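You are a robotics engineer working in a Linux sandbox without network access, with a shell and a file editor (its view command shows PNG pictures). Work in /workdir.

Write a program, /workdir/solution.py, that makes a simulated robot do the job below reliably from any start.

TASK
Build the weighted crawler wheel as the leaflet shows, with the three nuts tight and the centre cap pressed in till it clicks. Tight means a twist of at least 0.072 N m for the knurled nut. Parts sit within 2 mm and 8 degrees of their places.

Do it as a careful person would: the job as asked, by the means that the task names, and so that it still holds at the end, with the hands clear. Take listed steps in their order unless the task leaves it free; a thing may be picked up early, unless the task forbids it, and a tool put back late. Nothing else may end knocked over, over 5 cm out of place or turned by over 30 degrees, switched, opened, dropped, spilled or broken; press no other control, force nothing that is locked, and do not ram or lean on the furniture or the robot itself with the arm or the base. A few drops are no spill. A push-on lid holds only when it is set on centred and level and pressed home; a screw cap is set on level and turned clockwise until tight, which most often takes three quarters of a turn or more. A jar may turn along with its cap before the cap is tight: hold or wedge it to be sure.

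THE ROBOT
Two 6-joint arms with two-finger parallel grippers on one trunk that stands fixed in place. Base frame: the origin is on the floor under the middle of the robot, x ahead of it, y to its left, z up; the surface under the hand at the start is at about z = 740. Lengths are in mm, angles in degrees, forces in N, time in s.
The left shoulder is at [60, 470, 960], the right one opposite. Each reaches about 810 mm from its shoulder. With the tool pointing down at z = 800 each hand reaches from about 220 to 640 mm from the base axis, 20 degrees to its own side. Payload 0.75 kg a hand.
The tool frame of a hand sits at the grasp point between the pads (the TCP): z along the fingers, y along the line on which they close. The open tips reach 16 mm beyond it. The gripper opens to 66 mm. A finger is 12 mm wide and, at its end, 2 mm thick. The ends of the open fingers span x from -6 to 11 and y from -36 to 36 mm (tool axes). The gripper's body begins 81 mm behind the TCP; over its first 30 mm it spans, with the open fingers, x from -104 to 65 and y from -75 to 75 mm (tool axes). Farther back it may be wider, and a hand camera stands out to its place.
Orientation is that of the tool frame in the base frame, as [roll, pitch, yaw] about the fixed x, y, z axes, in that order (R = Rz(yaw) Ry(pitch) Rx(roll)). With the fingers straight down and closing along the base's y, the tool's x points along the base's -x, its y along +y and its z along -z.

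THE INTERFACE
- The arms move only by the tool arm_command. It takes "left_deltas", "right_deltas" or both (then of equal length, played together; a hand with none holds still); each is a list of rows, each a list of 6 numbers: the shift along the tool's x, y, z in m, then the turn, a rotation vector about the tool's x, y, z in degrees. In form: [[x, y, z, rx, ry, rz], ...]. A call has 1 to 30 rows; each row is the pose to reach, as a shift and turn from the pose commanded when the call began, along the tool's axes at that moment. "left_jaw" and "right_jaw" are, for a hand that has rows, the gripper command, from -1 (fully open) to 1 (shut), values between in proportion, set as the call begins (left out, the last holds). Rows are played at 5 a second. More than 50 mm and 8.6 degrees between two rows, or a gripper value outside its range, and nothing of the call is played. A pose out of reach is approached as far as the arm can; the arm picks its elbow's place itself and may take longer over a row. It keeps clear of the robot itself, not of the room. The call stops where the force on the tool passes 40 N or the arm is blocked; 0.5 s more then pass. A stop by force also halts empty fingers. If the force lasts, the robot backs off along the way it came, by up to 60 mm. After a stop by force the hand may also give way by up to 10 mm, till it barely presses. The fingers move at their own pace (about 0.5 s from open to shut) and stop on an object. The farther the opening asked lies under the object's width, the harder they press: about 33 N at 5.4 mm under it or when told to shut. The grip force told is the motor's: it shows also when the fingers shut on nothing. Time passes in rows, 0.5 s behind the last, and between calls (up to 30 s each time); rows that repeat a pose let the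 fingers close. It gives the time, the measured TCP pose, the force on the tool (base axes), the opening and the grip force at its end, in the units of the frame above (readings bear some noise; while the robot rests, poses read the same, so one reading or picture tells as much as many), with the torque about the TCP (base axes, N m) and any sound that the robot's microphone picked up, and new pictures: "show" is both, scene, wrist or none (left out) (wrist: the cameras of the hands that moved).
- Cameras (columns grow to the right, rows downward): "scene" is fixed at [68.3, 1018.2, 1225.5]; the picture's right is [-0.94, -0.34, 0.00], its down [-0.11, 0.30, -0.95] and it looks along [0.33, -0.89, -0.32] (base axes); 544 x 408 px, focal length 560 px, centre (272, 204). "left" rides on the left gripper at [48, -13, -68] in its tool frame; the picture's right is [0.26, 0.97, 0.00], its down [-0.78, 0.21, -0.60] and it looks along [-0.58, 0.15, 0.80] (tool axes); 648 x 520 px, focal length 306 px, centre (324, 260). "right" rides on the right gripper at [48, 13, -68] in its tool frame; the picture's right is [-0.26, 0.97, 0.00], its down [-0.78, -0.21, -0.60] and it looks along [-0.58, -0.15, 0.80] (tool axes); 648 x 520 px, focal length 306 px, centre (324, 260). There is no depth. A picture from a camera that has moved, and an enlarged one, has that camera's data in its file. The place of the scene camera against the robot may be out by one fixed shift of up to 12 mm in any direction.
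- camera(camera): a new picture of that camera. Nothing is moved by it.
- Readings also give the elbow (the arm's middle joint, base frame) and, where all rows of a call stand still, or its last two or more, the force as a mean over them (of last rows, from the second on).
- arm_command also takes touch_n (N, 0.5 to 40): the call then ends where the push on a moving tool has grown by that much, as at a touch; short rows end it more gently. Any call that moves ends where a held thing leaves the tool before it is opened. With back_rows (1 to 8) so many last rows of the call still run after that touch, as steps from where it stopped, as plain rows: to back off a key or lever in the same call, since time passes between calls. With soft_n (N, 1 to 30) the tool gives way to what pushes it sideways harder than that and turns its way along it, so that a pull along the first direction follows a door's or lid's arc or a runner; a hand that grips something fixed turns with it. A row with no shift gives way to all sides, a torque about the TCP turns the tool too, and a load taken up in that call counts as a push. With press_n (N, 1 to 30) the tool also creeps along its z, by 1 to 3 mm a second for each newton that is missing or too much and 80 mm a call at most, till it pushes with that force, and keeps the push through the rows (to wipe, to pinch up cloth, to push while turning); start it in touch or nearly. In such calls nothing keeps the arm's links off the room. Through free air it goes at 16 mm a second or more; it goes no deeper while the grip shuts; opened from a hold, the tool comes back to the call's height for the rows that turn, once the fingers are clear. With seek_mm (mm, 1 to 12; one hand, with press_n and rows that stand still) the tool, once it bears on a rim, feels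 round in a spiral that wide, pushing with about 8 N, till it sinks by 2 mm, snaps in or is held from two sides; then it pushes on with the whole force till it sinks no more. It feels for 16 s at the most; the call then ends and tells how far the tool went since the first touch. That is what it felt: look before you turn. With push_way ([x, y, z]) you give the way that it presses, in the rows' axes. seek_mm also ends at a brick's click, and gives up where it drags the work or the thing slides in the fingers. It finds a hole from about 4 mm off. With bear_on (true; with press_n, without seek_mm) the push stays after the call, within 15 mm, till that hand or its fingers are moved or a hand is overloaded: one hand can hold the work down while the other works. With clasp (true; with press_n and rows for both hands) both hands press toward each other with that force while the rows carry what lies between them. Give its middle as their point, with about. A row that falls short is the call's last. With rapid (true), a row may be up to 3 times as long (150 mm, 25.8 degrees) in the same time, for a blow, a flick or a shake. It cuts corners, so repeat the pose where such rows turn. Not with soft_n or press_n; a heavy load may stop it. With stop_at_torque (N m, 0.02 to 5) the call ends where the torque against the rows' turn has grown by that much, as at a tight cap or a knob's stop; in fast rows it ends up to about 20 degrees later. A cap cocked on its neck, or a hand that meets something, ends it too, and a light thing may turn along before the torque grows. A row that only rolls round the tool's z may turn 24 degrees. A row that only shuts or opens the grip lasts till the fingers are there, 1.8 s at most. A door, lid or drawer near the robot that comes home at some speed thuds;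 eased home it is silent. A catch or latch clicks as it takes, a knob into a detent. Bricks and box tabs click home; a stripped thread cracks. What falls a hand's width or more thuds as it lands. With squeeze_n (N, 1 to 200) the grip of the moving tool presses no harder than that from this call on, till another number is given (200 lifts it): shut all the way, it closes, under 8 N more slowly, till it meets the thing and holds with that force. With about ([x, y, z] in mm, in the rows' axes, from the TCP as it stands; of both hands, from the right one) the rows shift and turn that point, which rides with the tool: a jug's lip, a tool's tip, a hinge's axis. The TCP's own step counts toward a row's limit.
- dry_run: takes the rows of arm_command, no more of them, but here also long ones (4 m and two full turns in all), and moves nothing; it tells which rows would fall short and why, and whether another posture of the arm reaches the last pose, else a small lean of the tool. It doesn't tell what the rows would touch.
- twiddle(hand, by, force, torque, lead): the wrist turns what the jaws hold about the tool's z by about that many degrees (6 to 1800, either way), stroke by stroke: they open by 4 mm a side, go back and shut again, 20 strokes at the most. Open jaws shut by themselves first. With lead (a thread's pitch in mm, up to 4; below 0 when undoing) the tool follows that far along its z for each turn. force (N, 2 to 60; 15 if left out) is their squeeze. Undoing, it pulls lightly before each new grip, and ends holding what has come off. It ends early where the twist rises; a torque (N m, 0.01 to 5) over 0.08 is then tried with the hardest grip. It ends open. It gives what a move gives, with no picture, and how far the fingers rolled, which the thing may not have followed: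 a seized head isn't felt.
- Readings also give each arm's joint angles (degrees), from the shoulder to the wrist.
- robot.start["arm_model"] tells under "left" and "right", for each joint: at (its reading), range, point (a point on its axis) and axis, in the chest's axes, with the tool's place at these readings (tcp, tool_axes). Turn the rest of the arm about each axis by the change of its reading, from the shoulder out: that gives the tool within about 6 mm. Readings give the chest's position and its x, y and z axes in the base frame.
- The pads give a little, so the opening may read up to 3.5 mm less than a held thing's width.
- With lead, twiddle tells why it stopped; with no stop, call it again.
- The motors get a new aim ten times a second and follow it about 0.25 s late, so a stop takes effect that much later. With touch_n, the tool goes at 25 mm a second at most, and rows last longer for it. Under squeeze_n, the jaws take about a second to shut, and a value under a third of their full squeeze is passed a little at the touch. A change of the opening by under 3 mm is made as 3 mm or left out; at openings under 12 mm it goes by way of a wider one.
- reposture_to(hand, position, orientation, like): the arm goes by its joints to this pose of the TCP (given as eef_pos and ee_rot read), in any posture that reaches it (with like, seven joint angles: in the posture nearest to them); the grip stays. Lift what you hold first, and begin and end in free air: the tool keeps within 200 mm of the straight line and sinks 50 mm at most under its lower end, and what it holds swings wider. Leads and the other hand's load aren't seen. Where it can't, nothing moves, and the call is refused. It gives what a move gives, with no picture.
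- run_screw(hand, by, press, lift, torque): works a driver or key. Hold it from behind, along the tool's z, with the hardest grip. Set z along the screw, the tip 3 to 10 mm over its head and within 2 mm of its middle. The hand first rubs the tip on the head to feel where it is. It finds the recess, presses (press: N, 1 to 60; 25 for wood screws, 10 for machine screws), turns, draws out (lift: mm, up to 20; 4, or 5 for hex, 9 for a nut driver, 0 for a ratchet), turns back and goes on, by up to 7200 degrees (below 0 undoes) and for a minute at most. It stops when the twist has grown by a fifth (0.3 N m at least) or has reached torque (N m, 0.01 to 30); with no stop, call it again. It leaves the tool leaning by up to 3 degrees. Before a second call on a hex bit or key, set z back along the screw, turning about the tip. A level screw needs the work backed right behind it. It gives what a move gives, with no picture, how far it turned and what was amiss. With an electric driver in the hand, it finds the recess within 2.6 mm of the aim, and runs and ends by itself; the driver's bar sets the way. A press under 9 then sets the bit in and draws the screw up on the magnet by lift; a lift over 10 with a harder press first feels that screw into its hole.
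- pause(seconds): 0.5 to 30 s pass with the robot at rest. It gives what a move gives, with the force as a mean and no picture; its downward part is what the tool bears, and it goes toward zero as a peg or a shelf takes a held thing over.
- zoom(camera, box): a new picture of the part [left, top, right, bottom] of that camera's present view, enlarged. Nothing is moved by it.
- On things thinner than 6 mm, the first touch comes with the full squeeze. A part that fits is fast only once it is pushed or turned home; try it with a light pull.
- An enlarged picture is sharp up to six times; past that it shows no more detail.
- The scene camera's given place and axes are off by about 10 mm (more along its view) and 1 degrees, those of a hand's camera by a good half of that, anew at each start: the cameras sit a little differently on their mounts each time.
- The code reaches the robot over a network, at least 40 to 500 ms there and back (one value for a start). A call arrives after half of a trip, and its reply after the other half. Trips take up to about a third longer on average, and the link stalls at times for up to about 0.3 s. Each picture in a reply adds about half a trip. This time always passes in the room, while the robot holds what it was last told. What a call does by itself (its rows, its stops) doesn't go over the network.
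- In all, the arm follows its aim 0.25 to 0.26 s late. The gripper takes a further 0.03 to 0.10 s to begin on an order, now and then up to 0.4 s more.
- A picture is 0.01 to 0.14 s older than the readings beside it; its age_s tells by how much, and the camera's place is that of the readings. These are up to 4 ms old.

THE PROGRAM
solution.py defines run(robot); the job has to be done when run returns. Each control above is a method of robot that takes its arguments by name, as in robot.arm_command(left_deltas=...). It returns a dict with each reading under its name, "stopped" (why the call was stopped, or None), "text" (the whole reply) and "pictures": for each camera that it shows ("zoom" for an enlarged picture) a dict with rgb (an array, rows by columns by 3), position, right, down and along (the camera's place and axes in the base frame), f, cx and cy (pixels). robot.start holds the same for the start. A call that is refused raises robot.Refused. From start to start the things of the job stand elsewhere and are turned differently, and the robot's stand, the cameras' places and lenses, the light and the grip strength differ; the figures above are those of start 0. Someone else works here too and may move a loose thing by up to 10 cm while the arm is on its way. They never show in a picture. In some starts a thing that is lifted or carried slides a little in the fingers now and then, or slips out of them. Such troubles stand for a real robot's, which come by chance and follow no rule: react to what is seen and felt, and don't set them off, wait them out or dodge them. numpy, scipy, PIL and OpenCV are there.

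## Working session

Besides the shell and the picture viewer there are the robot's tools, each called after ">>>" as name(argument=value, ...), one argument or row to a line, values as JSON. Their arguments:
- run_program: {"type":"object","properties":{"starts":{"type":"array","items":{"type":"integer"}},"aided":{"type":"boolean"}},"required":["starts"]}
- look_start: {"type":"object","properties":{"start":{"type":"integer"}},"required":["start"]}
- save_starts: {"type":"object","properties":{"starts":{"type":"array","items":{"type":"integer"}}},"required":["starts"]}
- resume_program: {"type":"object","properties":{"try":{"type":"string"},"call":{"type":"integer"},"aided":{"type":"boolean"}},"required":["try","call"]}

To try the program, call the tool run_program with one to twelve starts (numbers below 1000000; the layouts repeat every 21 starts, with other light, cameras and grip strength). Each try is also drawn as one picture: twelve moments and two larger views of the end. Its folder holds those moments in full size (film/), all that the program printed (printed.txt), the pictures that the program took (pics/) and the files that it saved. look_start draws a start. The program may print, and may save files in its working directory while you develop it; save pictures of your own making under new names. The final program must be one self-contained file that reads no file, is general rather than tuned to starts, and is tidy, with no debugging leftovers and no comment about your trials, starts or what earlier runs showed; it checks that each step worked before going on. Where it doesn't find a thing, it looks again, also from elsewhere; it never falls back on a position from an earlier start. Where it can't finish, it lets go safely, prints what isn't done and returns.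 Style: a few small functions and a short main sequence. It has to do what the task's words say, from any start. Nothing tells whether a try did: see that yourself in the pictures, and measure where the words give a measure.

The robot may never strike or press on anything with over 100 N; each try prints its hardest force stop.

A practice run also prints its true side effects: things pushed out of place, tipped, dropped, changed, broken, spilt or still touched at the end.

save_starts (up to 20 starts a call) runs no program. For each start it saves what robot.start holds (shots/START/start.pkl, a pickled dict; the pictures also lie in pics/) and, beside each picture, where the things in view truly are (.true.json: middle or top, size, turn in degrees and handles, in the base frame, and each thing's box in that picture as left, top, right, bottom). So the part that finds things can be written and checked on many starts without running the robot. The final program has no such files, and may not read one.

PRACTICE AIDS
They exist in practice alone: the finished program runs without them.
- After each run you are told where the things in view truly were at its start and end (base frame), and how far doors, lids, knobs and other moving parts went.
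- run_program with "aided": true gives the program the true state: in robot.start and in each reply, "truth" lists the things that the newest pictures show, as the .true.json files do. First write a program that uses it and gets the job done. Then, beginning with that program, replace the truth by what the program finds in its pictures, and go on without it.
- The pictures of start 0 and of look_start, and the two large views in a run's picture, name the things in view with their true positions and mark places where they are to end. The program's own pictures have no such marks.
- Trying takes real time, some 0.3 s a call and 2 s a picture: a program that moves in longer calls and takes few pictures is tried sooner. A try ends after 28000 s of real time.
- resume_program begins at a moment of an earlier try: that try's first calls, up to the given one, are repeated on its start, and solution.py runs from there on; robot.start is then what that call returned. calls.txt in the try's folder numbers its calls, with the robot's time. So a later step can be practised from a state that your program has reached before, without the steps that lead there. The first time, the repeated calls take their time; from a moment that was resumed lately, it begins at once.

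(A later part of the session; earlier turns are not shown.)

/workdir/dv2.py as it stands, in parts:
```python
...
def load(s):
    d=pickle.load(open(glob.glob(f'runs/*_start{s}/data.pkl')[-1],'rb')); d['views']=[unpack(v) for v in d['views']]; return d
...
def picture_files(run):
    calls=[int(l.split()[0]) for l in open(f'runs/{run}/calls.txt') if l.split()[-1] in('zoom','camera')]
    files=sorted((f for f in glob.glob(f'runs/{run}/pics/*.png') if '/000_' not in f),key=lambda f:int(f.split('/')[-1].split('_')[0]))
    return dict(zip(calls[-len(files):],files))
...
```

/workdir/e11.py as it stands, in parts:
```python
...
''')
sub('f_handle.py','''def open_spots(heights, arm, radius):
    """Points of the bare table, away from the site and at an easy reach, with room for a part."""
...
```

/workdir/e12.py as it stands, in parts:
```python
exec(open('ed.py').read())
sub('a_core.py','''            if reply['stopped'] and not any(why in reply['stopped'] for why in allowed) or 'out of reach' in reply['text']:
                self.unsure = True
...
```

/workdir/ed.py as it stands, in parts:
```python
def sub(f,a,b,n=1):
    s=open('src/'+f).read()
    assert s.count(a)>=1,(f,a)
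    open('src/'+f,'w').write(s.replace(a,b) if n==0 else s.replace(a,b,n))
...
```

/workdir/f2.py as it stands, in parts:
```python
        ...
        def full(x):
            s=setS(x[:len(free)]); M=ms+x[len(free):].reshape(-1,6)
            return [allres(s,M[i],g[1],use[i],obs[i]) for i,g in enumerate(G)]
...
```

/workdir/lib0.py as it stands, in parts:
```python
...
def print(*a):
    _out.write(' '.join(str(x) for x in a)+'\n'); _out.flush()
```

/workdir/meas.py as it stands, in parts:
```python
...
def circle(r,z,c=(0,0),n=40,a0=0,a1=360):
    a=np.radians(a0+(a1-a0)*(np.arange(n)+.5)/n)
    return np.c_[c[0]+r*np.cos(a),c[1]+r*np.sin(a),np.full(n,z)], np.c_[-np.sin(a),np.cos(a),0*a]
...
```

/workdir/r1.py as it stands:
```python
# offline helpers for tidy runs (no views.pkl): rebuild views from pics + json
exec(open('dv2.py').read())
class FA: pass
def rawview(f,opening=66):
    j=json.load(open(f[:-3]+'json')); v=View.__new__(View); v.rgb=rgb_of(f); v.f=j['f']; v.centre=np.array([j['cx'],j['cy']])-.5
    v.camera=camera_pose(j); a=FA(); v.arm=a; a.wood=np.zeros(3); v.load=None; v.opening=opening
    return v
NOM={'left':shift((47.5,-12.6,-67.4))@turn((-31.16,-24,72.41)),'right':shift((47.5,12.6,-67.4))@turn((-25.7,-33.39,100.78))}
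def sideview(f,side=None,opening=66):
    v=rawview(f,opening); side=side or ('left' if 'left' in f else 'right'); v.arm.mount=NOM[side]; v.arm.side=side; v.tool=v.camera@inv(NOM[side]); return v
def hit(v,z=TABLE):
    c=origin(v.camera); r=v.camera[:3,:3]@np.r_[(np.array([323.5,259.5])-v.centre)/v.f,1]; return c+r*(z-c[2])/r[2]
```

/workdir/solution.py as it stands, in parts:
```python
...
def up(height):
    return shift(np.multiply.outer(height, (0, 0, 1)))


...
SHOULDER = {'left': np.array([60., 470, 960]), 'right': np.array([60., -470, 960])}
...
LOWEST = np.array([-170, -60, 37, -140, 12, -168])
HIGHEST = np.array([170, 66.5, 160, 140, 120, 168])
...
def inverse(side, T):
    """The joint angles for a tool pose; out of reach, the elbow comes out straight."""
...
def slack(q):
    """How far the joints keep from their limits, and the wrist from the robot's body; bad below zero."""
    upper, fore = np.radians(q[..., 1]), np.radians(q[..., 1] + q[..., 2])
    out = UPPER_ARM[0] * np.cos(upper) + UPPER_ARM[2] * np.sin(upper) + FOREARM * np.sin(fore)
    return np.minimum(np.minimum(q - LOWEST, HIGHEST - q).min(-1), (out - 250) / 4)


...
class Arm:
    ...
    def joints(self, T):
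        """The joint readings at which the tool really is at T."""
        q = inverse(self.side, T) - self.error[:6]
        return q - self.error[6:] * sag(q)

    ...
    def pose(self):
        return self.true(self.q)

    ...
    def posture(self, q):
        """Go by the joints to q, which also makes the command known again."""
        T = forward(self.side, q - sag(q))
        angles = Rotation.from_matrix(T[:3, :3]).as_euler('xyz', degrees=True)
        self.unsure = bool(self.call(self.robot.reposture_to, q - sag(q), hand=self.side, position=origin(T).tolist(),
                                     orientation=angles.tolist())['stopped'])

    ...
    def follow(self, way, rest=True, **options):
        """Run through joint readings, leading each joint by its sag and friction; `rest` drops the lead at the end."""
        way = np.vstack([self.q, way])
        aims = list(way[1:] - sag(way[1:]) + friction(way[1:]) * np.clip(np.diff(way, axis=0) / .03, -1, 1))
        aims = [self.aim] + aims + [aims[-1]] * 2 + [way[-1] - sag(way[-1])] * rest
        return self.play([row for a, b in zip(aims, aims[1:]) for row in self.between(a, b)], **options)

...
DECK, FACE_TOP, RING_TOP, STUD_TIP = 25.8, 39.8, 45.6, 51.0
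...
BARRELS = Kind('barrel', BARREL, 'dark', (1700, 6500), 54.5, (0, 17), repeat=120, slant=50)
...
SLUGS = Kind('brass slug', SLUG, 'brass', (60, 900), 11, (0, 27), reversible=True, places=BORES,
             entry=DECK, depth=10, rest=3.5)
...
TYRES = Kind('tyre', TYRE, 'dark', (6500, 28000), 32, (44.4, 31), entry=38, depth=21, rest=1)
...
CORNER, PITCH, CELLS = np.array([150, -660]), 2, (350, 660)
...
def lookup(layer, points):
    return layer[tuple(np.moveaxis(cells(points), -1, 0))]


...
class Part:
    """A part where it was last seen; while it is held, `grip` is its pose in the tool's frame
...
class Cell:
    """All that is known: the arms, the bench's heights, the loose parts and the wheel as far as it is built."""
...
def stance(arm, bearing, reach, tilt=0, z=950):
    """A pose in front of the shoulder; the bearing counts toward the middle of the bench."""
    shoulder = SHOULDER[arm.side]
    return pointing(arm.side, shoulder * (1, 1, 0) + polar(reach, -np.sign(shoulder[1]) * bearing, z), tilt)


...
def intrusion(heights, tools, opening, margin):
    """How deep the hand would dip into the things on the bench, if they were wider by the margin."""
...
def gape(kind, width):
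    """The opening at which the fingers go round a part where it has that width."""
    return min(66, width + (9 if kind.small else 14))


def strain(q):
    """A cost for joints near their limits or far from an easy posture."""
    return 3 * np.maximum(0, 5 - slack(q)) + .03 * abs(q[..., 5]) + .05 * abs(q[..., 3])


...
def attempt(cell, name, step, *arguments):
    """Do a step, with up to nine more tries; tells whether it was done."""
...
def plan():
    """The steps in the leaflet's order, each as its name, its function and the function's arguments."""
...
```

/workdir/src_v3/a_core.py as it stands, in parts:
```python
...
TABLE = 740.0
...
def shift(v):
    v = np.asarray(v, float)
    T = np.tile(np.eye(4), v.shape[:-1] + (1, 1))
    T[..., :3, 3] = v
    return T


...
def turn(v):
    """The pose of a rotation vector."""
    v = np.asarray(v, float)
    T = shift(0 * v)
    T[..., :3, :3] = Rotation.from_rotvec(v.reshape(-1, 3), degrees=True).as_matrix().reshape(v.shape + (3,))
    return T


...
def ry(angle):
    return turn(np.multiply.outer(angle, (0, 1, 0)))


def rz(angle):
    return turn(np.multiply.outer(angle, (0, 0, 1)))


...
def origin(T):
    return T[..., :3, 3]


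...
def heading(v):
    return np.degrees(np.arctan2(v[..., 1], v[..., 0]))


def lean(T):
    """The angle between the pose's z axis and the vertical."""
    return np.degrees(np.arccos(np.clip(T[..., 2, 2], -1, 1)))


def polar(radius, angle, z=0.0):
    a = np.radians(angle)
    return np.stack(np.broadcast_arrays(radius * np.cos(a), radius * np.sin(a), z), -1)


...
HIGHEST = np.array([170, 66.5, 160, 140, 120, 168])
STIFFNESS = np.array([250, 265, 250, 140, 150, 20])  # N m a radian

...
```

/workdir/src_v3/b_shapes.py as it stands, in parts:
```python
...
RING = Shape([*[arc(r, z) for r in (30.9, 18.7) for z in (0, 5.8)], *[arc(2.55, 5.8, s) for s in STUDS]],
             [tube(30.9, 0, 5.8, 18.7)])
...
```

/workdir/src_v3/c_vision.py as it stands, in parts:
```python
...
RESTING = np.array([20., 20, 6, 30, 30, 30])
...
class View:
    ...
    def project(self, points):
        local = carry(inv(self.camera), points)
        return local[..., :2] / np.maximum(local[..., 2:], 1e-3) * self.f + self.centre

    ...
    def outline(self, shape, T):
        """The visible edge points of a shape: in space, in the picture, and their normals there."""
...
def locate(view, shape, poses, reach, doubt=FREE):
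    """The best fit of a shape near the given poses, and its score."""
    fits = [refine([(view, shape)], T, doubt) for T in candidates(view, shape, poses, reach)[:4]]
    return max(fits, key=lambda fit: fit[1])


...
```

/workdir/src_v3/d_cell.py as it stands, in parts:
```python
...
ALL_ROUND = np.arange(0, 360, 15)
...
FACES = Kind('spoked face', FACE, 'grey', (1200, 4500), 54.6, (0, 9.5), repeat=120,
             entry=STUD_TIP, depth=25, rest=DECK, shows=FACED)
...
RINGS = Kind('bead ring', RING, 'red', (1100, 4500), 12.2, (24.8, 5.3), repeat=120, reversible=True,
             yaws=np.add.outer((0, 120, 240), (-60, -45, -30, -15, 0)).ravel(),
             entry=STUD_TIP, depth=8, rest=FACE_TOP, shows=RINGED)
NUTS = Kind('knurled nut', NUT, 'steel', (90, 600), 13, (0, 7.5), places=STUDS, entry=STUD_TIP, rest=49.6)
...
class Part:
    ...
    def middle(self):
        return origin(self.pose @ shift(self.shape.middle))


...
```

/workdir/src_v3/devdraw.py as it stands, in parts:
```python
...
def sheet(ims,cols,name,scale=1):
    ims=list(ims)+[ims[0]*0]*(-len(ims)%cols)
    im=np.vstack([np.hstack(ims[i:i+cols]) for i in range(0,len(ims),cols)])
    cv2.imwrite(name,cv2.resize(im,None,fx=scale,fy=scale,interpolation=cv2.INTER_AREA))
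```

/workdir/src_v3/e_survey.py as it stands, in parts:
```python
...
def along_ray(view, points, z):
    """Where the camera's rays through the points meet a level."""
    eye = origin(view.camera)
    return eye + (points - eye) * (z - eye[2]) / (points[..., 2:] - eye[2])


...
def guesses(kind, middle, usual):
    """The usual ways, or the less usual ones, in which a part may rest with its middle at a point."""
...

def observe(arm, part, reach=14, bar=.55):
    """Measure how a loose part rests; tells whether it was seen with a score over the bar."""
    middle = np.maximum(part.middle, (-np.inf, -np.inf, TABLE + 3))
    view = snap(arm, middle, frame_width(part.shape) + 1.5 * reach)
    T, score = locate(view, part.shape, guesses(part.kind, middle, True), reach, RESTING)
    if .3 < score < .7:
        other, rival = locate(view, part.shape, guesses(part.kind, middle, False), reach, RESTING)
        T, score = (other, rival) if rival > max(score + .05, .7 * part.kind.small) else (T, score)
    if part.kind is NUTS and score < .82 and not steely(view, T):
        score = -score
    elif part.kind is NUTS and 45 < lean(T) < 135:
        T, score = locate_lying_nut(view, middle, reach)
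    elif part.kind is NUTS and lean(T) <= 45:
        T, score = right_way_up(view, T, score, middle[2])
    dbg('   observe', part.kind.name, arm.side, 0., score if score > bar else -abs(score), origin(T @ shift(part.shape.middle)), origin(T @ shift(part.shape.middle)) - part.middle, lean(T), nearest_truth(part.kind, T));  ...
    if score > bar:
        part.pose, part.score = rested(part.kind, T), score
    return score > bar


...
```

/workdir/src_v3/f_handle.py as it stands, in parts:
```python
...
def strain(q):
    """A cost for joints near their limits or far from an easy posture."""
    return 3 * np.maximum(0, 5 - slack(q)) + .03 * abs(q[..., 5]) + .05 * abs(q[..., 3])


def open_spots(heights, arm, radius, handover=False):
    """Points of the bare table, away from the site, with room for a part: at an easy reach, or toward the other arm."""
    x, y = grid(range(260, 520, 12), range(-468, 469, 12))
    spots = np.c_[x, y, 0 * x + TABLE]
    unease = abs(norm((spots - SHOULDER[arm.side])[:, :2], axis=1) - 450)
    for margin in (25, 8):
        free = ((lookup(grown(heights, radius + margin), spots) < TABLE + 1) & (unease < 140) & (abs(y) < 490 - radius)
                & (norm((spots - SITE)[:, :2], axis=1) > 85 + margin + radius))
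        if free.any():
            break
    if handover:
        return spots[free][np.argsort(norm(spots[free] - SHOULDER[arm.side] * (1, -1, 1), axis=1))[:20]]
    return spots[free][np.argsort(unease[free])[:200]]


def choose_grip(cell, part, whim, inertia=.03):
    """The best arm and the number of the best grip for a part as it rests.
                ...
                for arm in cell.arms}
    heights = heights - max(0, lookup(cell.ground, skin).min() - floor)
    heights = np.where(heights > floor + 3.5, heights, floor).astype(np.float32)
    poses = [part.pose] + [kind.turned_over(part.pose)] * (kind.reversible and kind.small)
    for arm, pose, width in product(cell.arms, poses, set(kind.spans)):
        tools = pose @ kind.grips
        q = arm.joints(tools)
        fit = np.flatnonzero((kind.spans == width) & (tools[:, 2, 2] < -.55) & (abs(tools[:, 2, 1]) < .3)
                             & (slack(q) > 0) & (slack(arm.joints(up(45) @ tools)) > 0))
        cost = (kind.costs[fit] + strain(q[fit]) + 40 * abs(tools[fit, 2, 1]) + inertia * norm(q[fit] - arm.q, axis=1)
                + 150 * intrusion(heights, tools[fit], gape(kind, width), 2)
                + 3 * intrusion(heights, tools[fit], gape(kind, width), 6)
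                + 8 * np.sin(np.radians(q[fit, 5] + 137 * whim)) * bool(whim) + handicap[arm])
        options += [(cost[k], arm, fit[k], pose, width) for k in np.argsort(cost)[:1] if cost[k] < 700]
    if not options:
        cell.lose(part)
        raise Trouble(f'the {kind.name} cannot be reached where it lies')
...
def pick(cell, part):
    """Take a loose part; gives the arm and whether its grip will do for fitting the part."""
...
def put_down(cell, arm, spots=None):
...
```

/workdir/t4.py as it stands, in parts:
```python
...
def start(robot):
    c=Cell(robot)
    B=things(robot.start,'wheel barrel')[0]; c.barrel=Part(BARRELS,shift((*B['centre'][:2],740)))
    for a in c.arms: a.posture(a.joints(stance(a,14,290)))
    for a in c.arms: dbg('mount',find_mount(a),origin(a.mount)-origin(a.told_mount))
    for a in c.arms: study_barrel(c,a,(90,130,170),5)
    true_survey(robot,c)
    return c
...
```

```bash
cd /workdir && rm -rf src_v3 && cp -r src src_v3 && cat > e1.py <<'E'
exec(open('ed.py').read())
sub('src/e_survey.py','''def observe(arm, part, reach=14, bar=.55):''','''def locate_propped(view, kind, middle, reach):
    """The best fit of a flat part that leans steeply on something, and its score."""
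    fits = []
    for slope in (30, 45, 60):
        spot = along_ray(view, middle, max(middle[2], TABLE + 2 + kind.shape.radius * np.sin(np.radians(slope))))
        turns = turn(polar(slope, ALL_ROUND))[:, None] @ rz(np.arange(0, kind.repeat, 20))
        poses = shift(spot) @ turns.reshape(-1, 4, 4) @ shift(-kind.shape.middle)
        T, _ = locate(view, kind.shape, poses, reach, RESTING)
        fits.append(locate(view, kind.shape, T @ rz(np.arange(0, kind.repeat, 5)), 3, RESTING))
    return max(fits, key=lambda fit: fit[1])


def observe(arm, part, reach=14, bar=.55):''')
sub('src/e_survey.py','''    if part.kind is NUTS and score < .82''','''    if part.kind in (RINGS, FACES) and score < .62:
        other, rival = locate_propped(view, part.kind, middle, reach)
        T, score = (other, rival) if rival > max(score + .05, .62) else (T, score)
    if part.kind is NUTS and score < .82''')
E
cat ed.py | head -8; python e1.py && cat > x3.py <<'E'
exec(open('r1.py').read())
run='041_start1053'
F=picture_files(run); ims=[]
for n in (392,413,430,433,440,472):
    v=sideview(F[n],'right'); v.hides=lambda p,m=.6,v=v:(abs(v.project(p)-(323.5,259.5))>(320,256)).any(1)
    mid=hit(v,746.); reach=35 if n==392 else 27.5
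    t=time.time()
    T0,s0=locate(v,RING,guesses(RINGS,mid,True),reach,RESTING)
    T1,s1=locate(v,RING,guesses(RINGS,mid,False),reach,RESTING); t1=time.time()
    T,s=locate_propped(v,RINGS,mid,reach)
    print(n,round(s0,2),round(s1,2),round(s,2),origin(T@shift(RING.middle)),round(lean(T)),round(heading(T[:,2])),round(t1-t,1),round(time.time()-t1,1))
    im=v.rgb[...,::-1].copy()
    for p in v.outline(RING,T)[1]: cv2.circle(im,tuple(int(x) for x in p),2,(0,255,0),-1)
    ims.append(cv2.resize(im,(432,346)))
sheet(ims,3,'v/a.png')
E
python x3.py
```

```text
def sub(f,a,b,n=1):
    s=open('src/'+f).read()
    assert s.count(a)>=1,(f,a)
    open('src/'+f,'w').write(s.replace(a,b) if n==0 else s.replace(a,b,n))
def between(f,a,b,new):
    s=open('src/'+f).read(); i=s.index(a); j=s.index(b,i) if b else len(s)
    open('src/'+f,'w').write(s[:i]+new+s[j:])Traceback (most recent call last):
  File "/workdir/e1.py", line 2, in <module>
    sub('src/e_survey.py','''def observe(arm, part, reach=14, bar=.55):''','''def locate_propped(view, kind, middle, reach):
    ~~~^^^^^^^^^^^^^^^^^^^^^^^^^^^^^^^^^^^^^^^^^^^^^^^^^^^^^^^^^^^^^^^^^^^^^^^^^^^^^^^^^^^^^^^^^^^^^^^^^^^^^^^^^^^^^^^^^^^^^
        """The best fit of a flat part that leans steeply on something, and its score."""
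        ^^^^^^^^^^^^^^^^^^^^^^^^^^^^^^^^^^^^^^^^^^^^^^^^^^^^^^^^^^^^^^^^^^^^^^^^^^^^^^^^^
    ...<9 lines>...
    
    
    def observe(arm, part, reach=14, bar=.55):''')
    ^^^^^^^^^^^^^^^^^^^^^^^^^^^^^^^^^^^^^^^^^^^^^^
  File "<string>", line 2, in sub
FileNotFoundError: [Errno 2] No such file or directory: 'src/src/e_survey.py'
python3.13: can't open file '/workdir/x3.py': [Errno 2] No such file or directory
```

```bash
cd /workdir && sed -i "s#'src/e_survey.py'#'e_survey.py'#" e1.py && python e1.py; cat > x3.py <<'E'
exec(open('r1.py').read())
run='041_start1053'
F=picture_files(run); ims=[]
for n in (392,413,430,433,440,472):
    v=sideview(F[n],'right'); v.hides=lambda p,m=.6,v=v:(abs(v.project(p)-(323.5,259.5))>(320,256)).any(1)
    mid=hit(v,746.); reach=35 if n==392 else 27.5
    t=time.time()
    T0,s0=locate(v,RING,guesses(RINGS,mid,True),reach,RESTING)
    T1,s1=locate(v,RING,guesses(RINGS,mid,False),reach,RESTING); t1=time.time()
    T,s=locate_propped(v,RINGS,mid,reach)
    print(n,round(s0,2),round(s1,2),round(s,2),origin(T@shift(RING.middle)),round(lean(T)),round(heading(T[:,2])),round(t1-t,1),round(time.time()-t1,1))
    im=v.rgb[...,::-1].copy()
    for p in v.outline(RING,T)[1]: cv2.circle(im,tuple(int(x) for x in p),2,(0,255,0),-1)
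    ims.append(cv2.resize(im,(432,346)))
sheet(ims,3,'v/a.png')
E
python x3.py; python - <<'E'
import pickle,glob
d=pickle.load(open(glob.glob('/workdir/shots/*/start.pkl')[0],'rb'))
m=d['arm_model']['right']
print(m['at'],m['range'])
E
```

```text
392 0.29 0.27 0.87 [403.97 -30.92 755.53] 40 -16 0.6 2.7
413 0.23 0.28 0.84 [393.56 -35.4  749.35] 40 -16 0.6 2.3
430 0.22 0.29 0.84 [393.82 -35.55 749.58] 40 -16 0.5 2.1
433 0.21 0.24 0.82 [397.5  -28.79 751.1 ] 40 -16 0.5 2.1
440 0.3 0.4 0.87 [391.96 -40.78 748.34] 41 -15 0.5 2.1
472 0.2 0.32 0.85 [399.91 -13.52 756.07] 41 -29 0.5 2.1
[52.59, 19.18, 0.0, 70.75, -0.02, 91.0, 52.31] [[-175.0, 175.0], [-104.0, 70.0], [0.0, 0.0], [2.0, 178.0], [-175.0, 175.0], [-105.0, 126.0], [-175.0, 175.0]]
```

View /workdir/v/a.png

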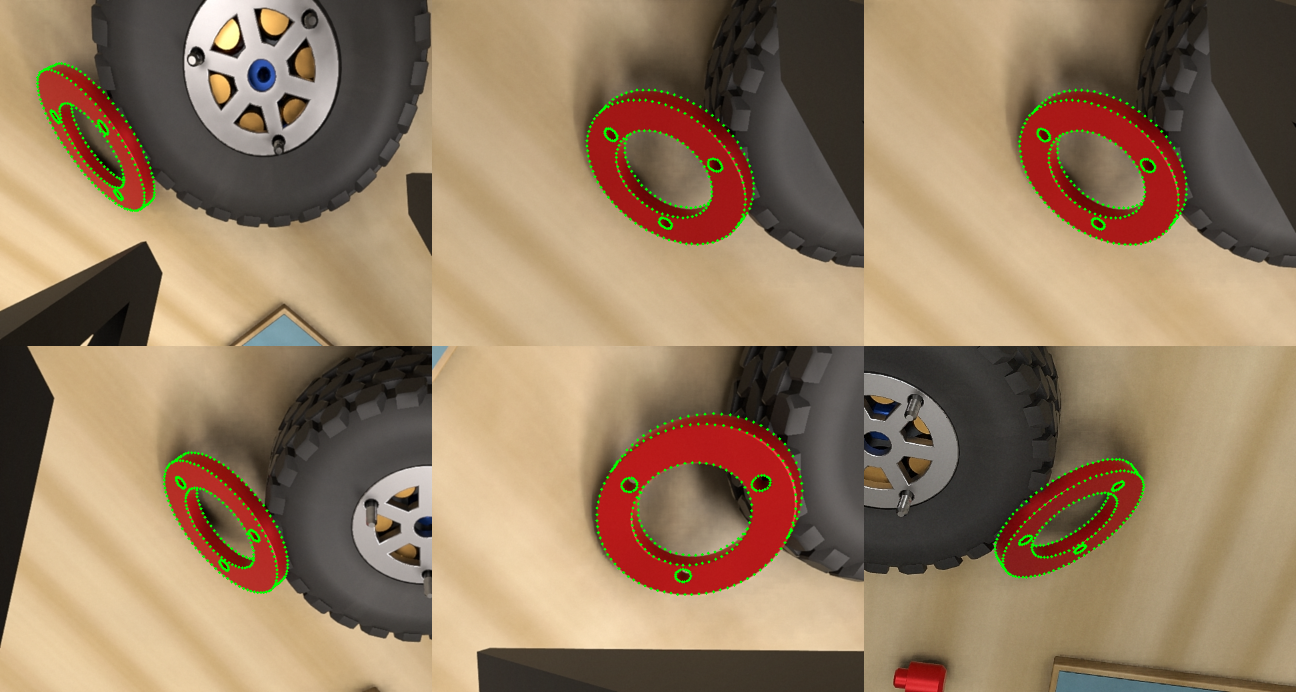

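```bash
cd /workdir && cp final_v3.py solution.py && cat >> solution.py <<'E'


def run(robot):
    cell = Cell(robot)
    arm = cell.arms[1]
    arm.posture(arm.joints(stance(arm, 0, 330)))
    arm.follow(np.linspace(arm.q, [-3, 50, 50, 0, 25, 0], 16)[1:])
    try:
        for s in (64, 66.5, 67.5, 68.3, 69, 69.6):
            r = arm.follow(np.linspace(arm.q, [-3, s, 40, 10, 14, 0], 8)[1:])
            print(s, arm.q.round(1), arm.aim.round(1), origin(arm.pose).round(), r['right_ft_force'], r['stopped'])
    except Trouble as t:
        print(t, arm.q.round(1))
    raise SystemError('probe only')
E
cat > x1.py <<'E'
import final_v3 as m
from final_v3 import *
H=np.full(CELLS,TABLE,np.float32)
def feas(kind,pose,side='right'):
    tools=pose@kind.grips
    q=inverse(side,tools)
    ok=(kind.spans==kind.width)&(tools[:,2,2]<-.55)&(abs(tools[:,2,1])<.3)
    s=np.minimum(slack(q),slack(inverse(side,up(45)@tools)))
    f=np.flatnonzero(ok&(s>0))
    c=kind.costs[f]+strain(q[f])+150*intrusion(H,tools[f],gape(kind,kind.width),2)
    return f[c<700],q
for top,w in ((66.5,12),(67.5,12),(68.5,12),(69,12),(68.5,9)):
    m.HIGHEST[1]=top; m.LOWEST[4]=w
    out=[]
    for kind in SLUGS,NUTS:
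      for r in range(700,770,2):
        g,q=feas(kind,shift(SHOULDER['right']*(1,1,0)+polar(r,34,740)))
        if not len(g): break
        last=q[g[0]]
      out+=[r,last.round()]
    print(top,w,out)
E
python x1.py
```

```text
66.5 12 [740, array([  35.,   66.,   48.,  -14.,   16., -163.]), 728, array([ 35.,  66.,  51., -17.,  13.,  20.])]
67.5 12 [744, array([ 31.,  67.,  49.,  52.,  15., 121.]), 732, array([ 35.,  67.,  49., -16.,  14.,  19.])]
68.5 12 [746, array([ 31.,  68.,  46.,  45.,  17., -52.]), 736, array([ 35.,  68.,  47., -15.,  16.,  18.])]
69 12 [750, array([ 35.,  69.,  45., -20.,  12.,  23.]), 738, array([ 35.,  69.,  45., -14.,  16.,  17.])]
68.5 9 [750, array([ 35.,  68.,  46., -21.,  12.,  24.]), 736, array([ 35.,  68.,  47., -15.,  16.,  18.])]
```

>>> run_program(
  starts=[1056],
  aided=true,
)

```text
start 1056: the program crashed; ended at 22 s after 8 calls; force stops 0; side effects: none; picture: runs/042_start1056/film.png
truly, at the start (base frame, mm): wheel barrel middle [519.0, -8.0, 765.0], turned -86.0 degrees; brass slug middle [505.0, 226.0, 762.0], turned -91.0 degrees; brass slug middle [579.0, 158.0, 762.0], turned 10.0 degrees; brass slug middle [624.0, -62.0, 755.0], turned -119.0 degrees; brass slug middle [479.0, 47.0, 755.0], turned -82.0 degrees; brass slug middle [668.0, -61.0, 755.0], turned -173.0 degrees; brass slug middle [352.0, 88.0, 755.0], turned -92.0 degrees; hex hub middle [579.0, 31.0, 753.0], turned -19.0 degrees; spoked face middle [553.0, 279.0, 754.0], turned 158.0 degrees; crawler tyre middle [574.0, -226.0, 768.0], turned -90.0 degrees; bead ring middle [460.0, -196.0, 757.0], turned -90.0 degrees; knurled nut middle [455.0, -68.0, 745.0], turned 119.0 degrees; knurled nut middle [320.0, -260.0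, 745.0], turned -29.0 degrees; knurled nut middle [465.0, -399.0, 745.0], turned 121.0 degrees; centre cap middle [608.0, -358.0, 755.0], turned -49.0 degrees; wheel tyre board middle [528.0, -251.0, 747.0], turned -90.0 degrees
truly, at the end (base frame, mm): wheel barrel middle [519.0, -8.0, 765.0], turned -86.0 degrees; brass slug middle [505.0, 226.0, 762.0], turned -91.0 degrees; brass slug middle [579.0, 158.0, 762.0], turned 10.0 degrees; brass slug middle [624.0, -62.0, 755.0], turned -119.0 degrees; brass slug middle [479.0, 47.0, 755.0], turned -82.0 degrees; brass slug middle [668.0, -61.0, 755.0], turned -173.0 degrees; brass slug middle [352.0, 88.0, 755.0], turned -92.0 degrees; hex hub middle [579.0, 31.0, 753.0], turned -19.0 degrees; spoked face middle [553.0, 279.0, 754.0], turned 158.0 degrees; crawler tyre middle [574.0, -226.0, 768.0], turned -90.0 degrees; bead ring middle [460.0, -196.0, 757.0], turned -90.0 degrees; knurled nut middle [455.0, -68.0, 745.0], turned 119.0 degrees; knurled nut middle [320.0, -260.0, 745.0], turned -29.0 degrees; orange bullet plug middle [695.0, -481.0, 753.0], turned -90.0 degrees; orange bullet plug middle [695.0, -437.0, 753.0], turned -90.0 degrees; second lead board middle [628.0, -459.0, 743.0], turned -90.0 degrees
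64 [-2.9 63.9 40.1  9.3 14.1  0.7] [-3.  62.4 39.5 10.  13.7  0. ] [ 823. -501.  873.] [2.2, -0.2, -1.5] None
66.5 [-3.  65.9 41.  11.3 13.1 -1.3] [-3.  64.9 39.5 10.  13.7  0. ] [ 818. -500.  842.] [15.0, -1.3, -3.1] None
67.5 [-3.  67.6 39.4 10.3 14.6 -0.3] [-3.  65.9 39.5 10.  13.7  0. ] [ 817. -500.  828.] [-13.3, 2.5, 0.8] None
68.3 [-3.  68.1 40.7  9.6 13.5  0.6] [-3.  66.7 39.5 10.  13.7  0. ] [ 813. -501.  813.] [-1.8, 1.1, -3.3] None
69 [-3.  69.  39.8 11.2 14.  -1.3] [-3.  67.4 39.5 10.  13.7  0. ] [ 813. -500.  807.] [9.2, -1.5, -1.7] None
69.6 [-3.  69.8 39.8 10.1 14.  -0.4] [-3.  68.  39.5 10.  13.7  0. ] [ 811. -501.  798.] [-0.6, 0.7, -0.8] None
Traceback (most recent call last):
  File "solution.py", line 1760, in run
    raise SystemError('probe only')
SystemError: probe only
```

```bash
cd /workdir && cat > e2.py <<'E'
exec(open('ed.py').read())
sub('a_core.py','''STIFFNESS =''','''STRETCH = np.array([0, 3, 0, 0, -2, 0])  # how far past these a joint may go for a part that lies far out
STIFFNESS =''')
sub('f_handle.py','''def open_spots(''','''def within_stretch(q):
    return np.maximum(slack(q), slack(q - STRETCH)) > 0


def open_spots(''')
sub('f_handle.py','''& (slack(q) > 0) & (slack(arm.joints(up(45) @ tools)) > 0))''','''& within_stretch(q) & within_stretch(arm.joints(up(45) @ tools)))''')
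sub('f_handle.py','''    return 3 * np.maximum(0, 5 - slack(q)) + .03''','''    room = slack(q)
    return 3 * np.maximum(0, 5 - room) + 40 * np.maximum(0, -room) + .03''')
E
python e2.py && grep -n "strain(" src/*.py | cut -c1-160; python fin.py final_v4.py; cp final_v4.py solution.py; cat >> solution.py <<'E'


def run(robot):
    cell, steps = Cell(robot), plan()
    for s in steps[:2]:
        attempt(cell, *s)
    arm = cell.arms[1]
    print('err', arm.error.round(1))
    far = sorted((p for p in cell.loose if p.kind is SLUGS and p.middle[1] < 0), key=lambda p: p.middle[0])[-2:]
    for part in far:
        try:
            q = arm.joints(part.pose @ SLUGS.grips)
            ok = ((part.pose @ SLUGS.grips)[:, 2, 2] < -.55) & (SLUGS.spans == 11)
            print(part.middle.round(), 'old', (ok & (slack(q) > 0)).sum(), 'new', (ok & within_stretch(q)).sum(),
                  'ground', lookup(cell.ground, part.middle + np.outer((0, 10, 20, 30), (1, 0, 0))).round())
            a, n = choose_grip(cell, part, 0)
            print('  q', a.joints(part.pose @ SLUGS.grips[n]).round(1))
            a, direct = pick(cell, part)
            put_down(cell, a)
            print('  moved to', part.middle.round())
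        except Trouble as t:
            print('  trouble', t)
    raise SystemError('probe only')
E
cat > x4.py <<'E'
from final_v4 import *
import pickle,glob
class R: start=pickle.load(open(glob.glob('shots/*/start.pkl')[0],'rb'))
cell=Cell(R); cell.barrel=Part(BARRELS,shift((326,5,740)))
cell.fitted=[(FACES,up(DECK)),(TYRES,up(1))]
for kind in RINGS,FACES:
  for head in (-23,30,90,150,-100):
    out=[]
    for slope,spin in product((25,40,55),(0,40,80)):
        r=kind.shape.radius; h=kind.shape.height
        mid=np.array([326,5,0])+polar(60+r*np.cos(np.radians(slope))*.75+h/2,head,740+r*np.sin(np.radians(slope))+h/2*np.cos(np.radians(slope)))
        p=Part(kind,shift(mid)@turn(polar(slope,head+90))@rz(spin)@shift(-kind.shape.middle)); cell.loose=[p]
        try:
            a,n=choose_grip(cell,p,0); T=p.pose@kind.grips[n]
            out.append('%s%d%s'%(a.side[0],lean(T@ry(180)),'D' if kind.direct[n] else 'i'))
        except Trouble: out.append('--')
    print(kind.name,head,out)
E
timeout 100 python x4.py
```

```text
src/f_handle.py:19:def strain(q):
src/f_handle.py:62:        cost = (kind.costs[fit] + strain(q[fit]) + 40 * abs(tools[fit, 2, 1]) + inertia * norm(q[fit] - arm.q, axis=1)
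src/f_handle.py:166:        cost = .1 * norm(arm.joints(tools[0]) - arm.q, axis=1) + sum(strain(arm.joints(T)) for T in tools)
src/g_build.py:88:    cost = abs(q[:, 5] + 150) if kind is NUTS else strain(q) - 10 * np.minimum(room, 4)
src/h_nuts.py:71:        for tool, cost in zip(tools[fit], strain(q[fit]) / 3):
unused top: ['run']
unused in Trouble [] set()
unused in Arm [] set()
unused in Shape [] set()
unused in View [] set()
unused in Kind [] set()
unused in Part [] set()
unused in Cell [] set()
UNDEFINED line {'speed'}
1767 lines; longest 120 [] functions 173
bead ring -23 ['r24D', 'r24D', 'r25D', 'r22i', 'r40D', 'r40D', 'r16i', 'r30i', 'r30i']
bead ring 30 ['l24D', 'l24D', 'l25D', 'l19i', 'l39D', 'l39D', 'l35i', 'l54D', 'l54D']
bead ring 90 ['l24D', 'l24D', 'l25D', 'l39D', 'l39D', 'l39D', 'l54D', 'l55D', 'l55D']
bead ring 150 ['r12i', 'l11i', 'l11i', 'l4i', 'l8i', 'l8i', 'l4i', 'r9i', 'l16i']
bead ring -100 ['r24D', 'r24D', 'r25D', 'r39D', 'r39D', 'r39D', 'r50i', 'r54D', 'r54D']
spoked face -23 ['r24D', 'r24D', 'r25D', 'r20i', 'r15i', 'r15i', 'r25i', 'r20i', 'r15i']
spoked face 30 ['l24D', 'l24D', 'l25D', 'l39D', 'l39D', 'l39D', 'l30i', 'l35i', 'l30i']
spoked face 90 ['l24D', 'l24D', 'l25D', 'l39D', 'l39D', 'l39D', 'l55D', 'l55D', 'l55D']
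spoked face 150 ['l14i', 'l11i', 'l10i', 'l11i', 'l8i', 'l6i', 'l12i', 'r9i', 'l16i']
spoked face -100 ['r24D', 'r24D', 'r25D', 'r39D', 'r39D', 'r39D', 'r55D', 'r55D', 'r55D']
```

>>> run_program(
  starts=[1056,48,69,90],
  aided=true,
)

```text
start 1056: the program crashed; ended at 186 s after 120 calls; force stops 0; side effects: none; picture: runs/043_start1056/film.png
truly, at the start (base frame, mm): wheel barrel middle [519.0, -8.0, 765.0], turned -86.0 degrees; brass slug middle [505.0, 226.0, 762.0], turned -91.0 degrees; brass slug middle [579.0, 158.0, 762.0], turned 10.0 degrees; brass slug middle [624.0, -62.0, 755.0], turned -119.0 degrees; brass slug middle [479.0, 47.0, 755.0], turned -82.0 degrees; brass slug middle [668.0, -61.0, 755.0], turned -173.0 degrees; brass slug middle [352.0, 88.0, 755.0], turned -92.0 degrees; hex hub middle [579.0, 31.0, 753.0], turned -19.0 degrees; spoked face middle [553.0, 279.0, 754.0], turned 158.0 degrees; crawler tyre middle [574.0, -226.0, 768.0], turned -90.0 degrees; bead ring middle [460.0, -196.0, 757.0], turned -90.0 degrees; knurled nut middle [455.0, -68.0, 745.0], turned 119.0 degrees; knurled nut middle [320.0, -260.0, 745.0], turned -29.0 degrees; knurled nut middle [465.0, -399.0, 745.0], turned 121.0 degrees; centre cap middle [608.0, -358.0, 755.0], turned -49.0 degrees; wheel tyre board middle [528.0, -251.0, 747.0], turned -90.0 degrees
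truly, at the end (base frame, mm): wheel barrel middle [519.0, -8.0, 765.0], turned -86.0 degrees; brass slug middle [505.0, 226.0, 762.0], turned -91.0 degrees; brass slug middle [579.0, 158.0, 762.0], turned 10.0 degrees; brass slug middle [516.0, -99.0, 755.0], turned -164.0 degrees; brass slug middle [480.0, -99.0, 755.0], turned 128.0 degrees; brass slug middle [352.0, 88.0, 755.0], turned -92.0 degrees; hex hub middle [579.0, 31.0, 753.0], turned -19.0 degrees; spoked face middle [553.0, 279.0, 754.0], turned 158.0 degrees; crawler tyre middle [574.0, -226.0, 768.0], turned -90.0 degrees; bead ring middle [460.0, -196.0, 757.0], turned -90.0 degrees; knurled nut middle [320.0, -260.0, 745.0], turned -29.0 degrees; knurled nut middle [465.0, -399.0, 745.0], turned 121.0 degrees; wheel tyre board middle [528.0, -251.0, 747.0], turned -90.0 degrees; leaflet middle [793.0, -16.0, 873.0], turned -91.0 degrees; wheel weight board middle [535.0, 215.0, 747.0], turned -91.0 degrees; first lead board middle [628.0, 462.0, 743.0], turned -90.0 degrees
err [ 0.3  0.2  0.6  0.7 -0.7 -3.4  0.  -0.4 -0.2  0.1  0.2  0. ]
[621. -55. 753.] old 91 new 142 ground [740. 740. 740. 740.]
  q [ 37.7  61.8  52.3 -12.   27.3  19.7]
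  moved to [513. -94. 756.]
[666. -53. 752.] old 0 new 23 ground [740. 740. 740. 752.]
  q [ 35.5  67.3  46.2 -15.5  17.9  21.3]
  moved to [477. -95. 755.]
Traceback (most recent call last):
  File "solution.py", line 1790, in run
    raise SystemError('probe only')
SystemError: probe only

start 48: the program crashed; ended at 225 s after 119 calls; force stops 0; side effects: none; picture: runs/043_start48/film.png
truly, at the start (base frame, mm): wheel barrel middle [519.0, -8.0, 765.0], turned -86.0 degrees; brass slug middle [505.0, 226.0, 762.0], turned -91.0 degrees; brass slug middle [579.0, 158.0, 762.0], turned 10.0 degrees; brass slug middle [624.0, -62.0, 755.0], turned -119.0 degrees; brass slug middle [479.0, 47.0, 755.0], turned -82.0 degrees; brass slug middle [668.0, -61.0, 755.0], turned -173.0 degrees; brass slug middle [352.0, 88.0, 755.0], turned -92.0 degrees; hex hub middle [579.0, 31.0, 753.0], turned -19.0 degrees; spoked face middle [553.0, 279.0, 754.0], turned 158.0 degrees; crawler tyre middle [574.0, -226.0, 768.0], turned -90.0 degrees; bead ring middle [460.0, -196.0, 757.0], turned -90.0 degrees; knurled nut middle [455.0, -68.0, 745.0], turned 119.0 degrees; knurled nut middle [320.0, -260.0, 745.0], turned -29.0 degrees; knurled nut middle [465.0, -399.0, 745.0], turned 121.0 degrees; centre cap middle [608.0, -358.0, 755.0], turned -49.0 degrees; wheel tyre board middle [528.0, -251.0, 747.0], turned -90.0 degrees
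truly, at the end (base frame, mm): wheel barrel middle [519.0, -8.0, 765.0], turned -86.0 degrees; brass slug middle [505.0, 226.0, 762.0], turned -91.0 degrees; brass slug middle [579.0, 158.0, 762.0], turned 10.0 degrees; brass slug middle [517.0, -100.0, 755.0], turned -164.0 degrees; brass slug middle [479.0, 47.0, 755.0], turned -82.0 degrees; brass slug middle [479.0, -98.0, 755.0], turned 130.0 degrees; brass slug middle [352.0, 88.0, 755.0], turned -92.0 degrees; hex hub middle [579.0, 31.0, 753.0], turned -19.0 degrees; spoked face middle [553.0, 279.0, 754.0], turned 158.0 degrees; crawler tyre middle [574.0, -226.0, 768.0], turned -90.0 degrees; bead ring middle [460.0, -196.0, 757.0], turned -90.0 degrees; knurled nut middle [455.0, -68.0, 745.0], turned 119.0 degrees; knurled nut middle [320.0, -260.0, 745.0], turned -29.0 degrees; knurled nut middle [465.0, -399.0, 745.0], turned 121.0 degrees; wheel tyre board middle [528.0, -251.0, 747.0], turned -90.0 degrees; leaflet middle [793.0, -16.0, 873.0], turned -91.0 degrees
err [ 0.4  0.1  0.2  0.5 -0.5 -3.1 -0.  -0.1 -0.1 -0.2 -0.1 -0. ]
[621. -56. 753.] old 93 new 142 ground [740. 740. 740. 740.]
  q [ 37.5  61.3  52.9 -11.9  27.   19.3]
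  moved to [514. -95. 756.]
[666. -55. 753.] old 7 new 32 ground [740. 740. 740. 749.]
  q [ 35.3  66.7  46.8 -15.   17.7  20.5]
  moved to [476. -94. 756.]
Traceback (most recent call last):
  File "solution.py", line 1790, in run
    raise SystemError('probe only')
SystemError: probe only

start 69: the program crashed; ended at 233 s after 130 calls; force stops 0; side effects: none; picture: runs/043_start69/film.png
truly, at the start (base frame, mm): wheel barrel middle [519.0, -8.0, 765.0], turned -86.0 degrees; brass slug middle [505.0, 226.0, 762.0], turned -91.0 degrees; brass slug middle [579.0, 158.0, 762.0], turned 10.0 degrees; brass slug middle [624.0, -61.0, 755.0], turned -119.0 degrees; brass slug middle [479.0, 47.0, 755.0], turned -82.0 degrees; brass slug middle [668.0, -60.0, 755.0], turned -173.0 degrees; brass slug middle [352.0, 88.0, 755.0], turned -92.0 degrees; hex hub middle [579.0, 31.0, 753.0], turned -19.0 degrees; spoked face middle [553.0, 279.0, 754.0], turned 158.0 degrees; crawler tyre middle [574.0, -226.0, 768.0], turned -90.0 degrees; bead ring middle [460.0, -196.0, 757.0], turned -90.0 degrees; knurled nut middle [455.0, -68.0, 745.0], turned 119.0 degrees; knurled nut middle [320.0, -260.0, 745.0], turned -29.0 degrees; knurled nut middle [465.0, -399.0, 745.0], turned 121.0 degrees; centre cap middle [608.0, -358.0, 755.0], turned -49.0 degrees; wheel weight board middle [535.0, 215.0, 747.0], turned -91.0 degrees
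truly, at the end (base frame, mm): wheel barrel middle [519.0, -8.0, 765.0], turned -86.0 degrees; brass slug middle [505.0, 226.0, 762.0], turned -91.0 degrees; brass slug middle [579.0, 158.0, 762.0], turned 10.0 degrees; brass slug middle [518.0, -99.0, 755.0], turned -164.0 degrees; brass slug middle [479.0, 47.0, 755.0], turned -82.0 degrees; brass slug middle [482.0, -98.0, 755.0], turned 129.0 degrees; brass slug middle [352.0, 88.0, 755.0], turned -92.0 degrees; hex hub middle [579.0, 31.0, 753.0], turned -19.0 degrees; spoked face middle [553.0, 279.0, 754.0], turned 158.0 degrees; crawler tyre middle [574.0, -226.0, 768.0], turned -90.0 degrees; bead ring middle [460.0, -196.0, 757.0], turned -90.0 degrees; knurled nut middle [320.0, -260.0, 745.0], turned -29.0 degrees; knurled nut middle [465.0, -399.0, 745.0], turned 121.0 degrees; wheel tyre board middle [528.0, -251.0, 747.0], turned -90.0 degrees; leaflet middle [793.0, -16.0, 873.0], turned -91.0 degrees; wheel weight board middle [535.0, 215.0, 747.0], turned -91.0 degrees
err [ 0.3 -0.4  0.7  0.6 -0.7 -3.2 -0.  -0.1 -0.   0.2  0.1 -0. ]
[619. -56. 754.] old 98 new 149 ground [740. 740. 740. 740.]
  q [ 37.7  61.1  53.4 -12.4  26.7  19.9]
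  moved to [514. -96. 756.]
[663. -55. 753.] old 10 new 36 ground [740. 740. 740. 749.]
  q [ 35.5  66.6  47.3 -16.2  17.3  21.9]
  moved to [478. -94. 756.]
Traceback (most recent call last):
  File "solution.py", line 1790, in run
    raise SystemError('probe only')
SystemError: probe only

start 90: the program crashed; ended at 231 s after 116 calls; force stops 0; side effects: none; picture: runs/043_start90/film.png
truly, at the start (base frame, mm): wheel barrel middle [519.0, -8.0, 765.0], turned -86.0 degrees; brass slug middle [505.0, 226.0, 762.0], turned -91.0 degrees; brass slug middle [579.0, 158.0, 762.0], turned 10.0 degrees; brass slug middle [624.0, -62.0, 755.0], turned -119.0 degrees; brass slug middle [479.0, 47.0, 755.0], turned -82.0 degrees; brass slug middle [668.0, -61.0, 755.0], turned -173.0 degrees; brass slug middle [352.0, 88.0, 755.0], turned -92.0 degrees; hex hub middle [579.0, 31.0, 753.0], turned -19.0 degrees; spoked face middle [553.0, 279.0, 754.0], turned 158.0 degrees; crawler tyre middle [574.0, -226.0, 768.0], turned -90.0 degrees; bead ring middle [460.0, -196.0, 757.0], turned -90.0 degrees; knurled nut middle [455.0, -68.0, 745.0], turned 119.0 degrees; knurled nut middle [320.0, -260.0, 745.0], turned -29.0 degrees; knurled nut middle [465.0, -399.0, 745.0], turned 121.0 degrees; centre cap middle [608.0, -358.0, 755.0], turned -49.0 degrees; wheel tyre board middle [528.0, -251.0, 747.0], turned -90.0 degrees
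truly, at the end (base frame, mm): wheel barrel middle [519.0, -8.0, 765.0], turned -86.0 degrees; brass slug middle [505.0, 226.0, 762.0], turned -91.0 degrees; brass slug middle [579.0, 158.0, 762.0], turned 10.0 degrees; brass slug middle [518.0, -99.0, 755.0], turned -135.0 degrees; brass slug middle [479.0, 47.0, 755.0], turned -82.0 degrees; brass slug middle [481.0, -97.0, 755.0], turned 129.0 degrees; brass slug middle [352.0, 88.0, 755.0], turned -92.0 degrees; hex hub middle [579.0, 31.0, 753.0], turned -19.0 degrees; spoked face middle [553.0, 279.0, 754.0], turned 158.0 degrees; crawler tyre middle [574.0, -226.0, 768.0], turned -90.0 degrees; bead ring middle [460.0, -196.0, 757.0], turned -90.0 degrees; knurled nut middle [455.0, -68.0, 745.0], turned 119.0 degrees; knurled nut middle [320.0, -260.0, 745.0], turned -29.0 degrees; knurled nut middle [465.0, -399.0, 745.0], turned 121.0 degrees; wheel tyre board middle [528.0, -251.0, 747.0], turned -90.0 degrees; leaflet middle [793.0, -16.0, 873.0], turned -91.0 degrees
err [ 0.4 -0.1  0.7  0.6 -0.7 -3.3 -0.  -0.3 -0.1  0.4  0.2  0. ]
[620. -56. 754.] old 93 new 143 ground [740. 740. 740. 740.]
  q [ 37.6  61.6  52.4 -12.1  27.2  19.7]
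  moved to [513. -95. 756.]
[666. -54. 752.] old 2 new 27 ground [740. 740. 740. 749.]
  q [ 35.3  66.9  46.8 -15.5  17.5  21.2]
  moved to [477. -92. 756.]
Traceback (most recent call last):
  File "solution.py", line 1790, in run
    raise SystemError('probe only')
SystemError: probe only
```

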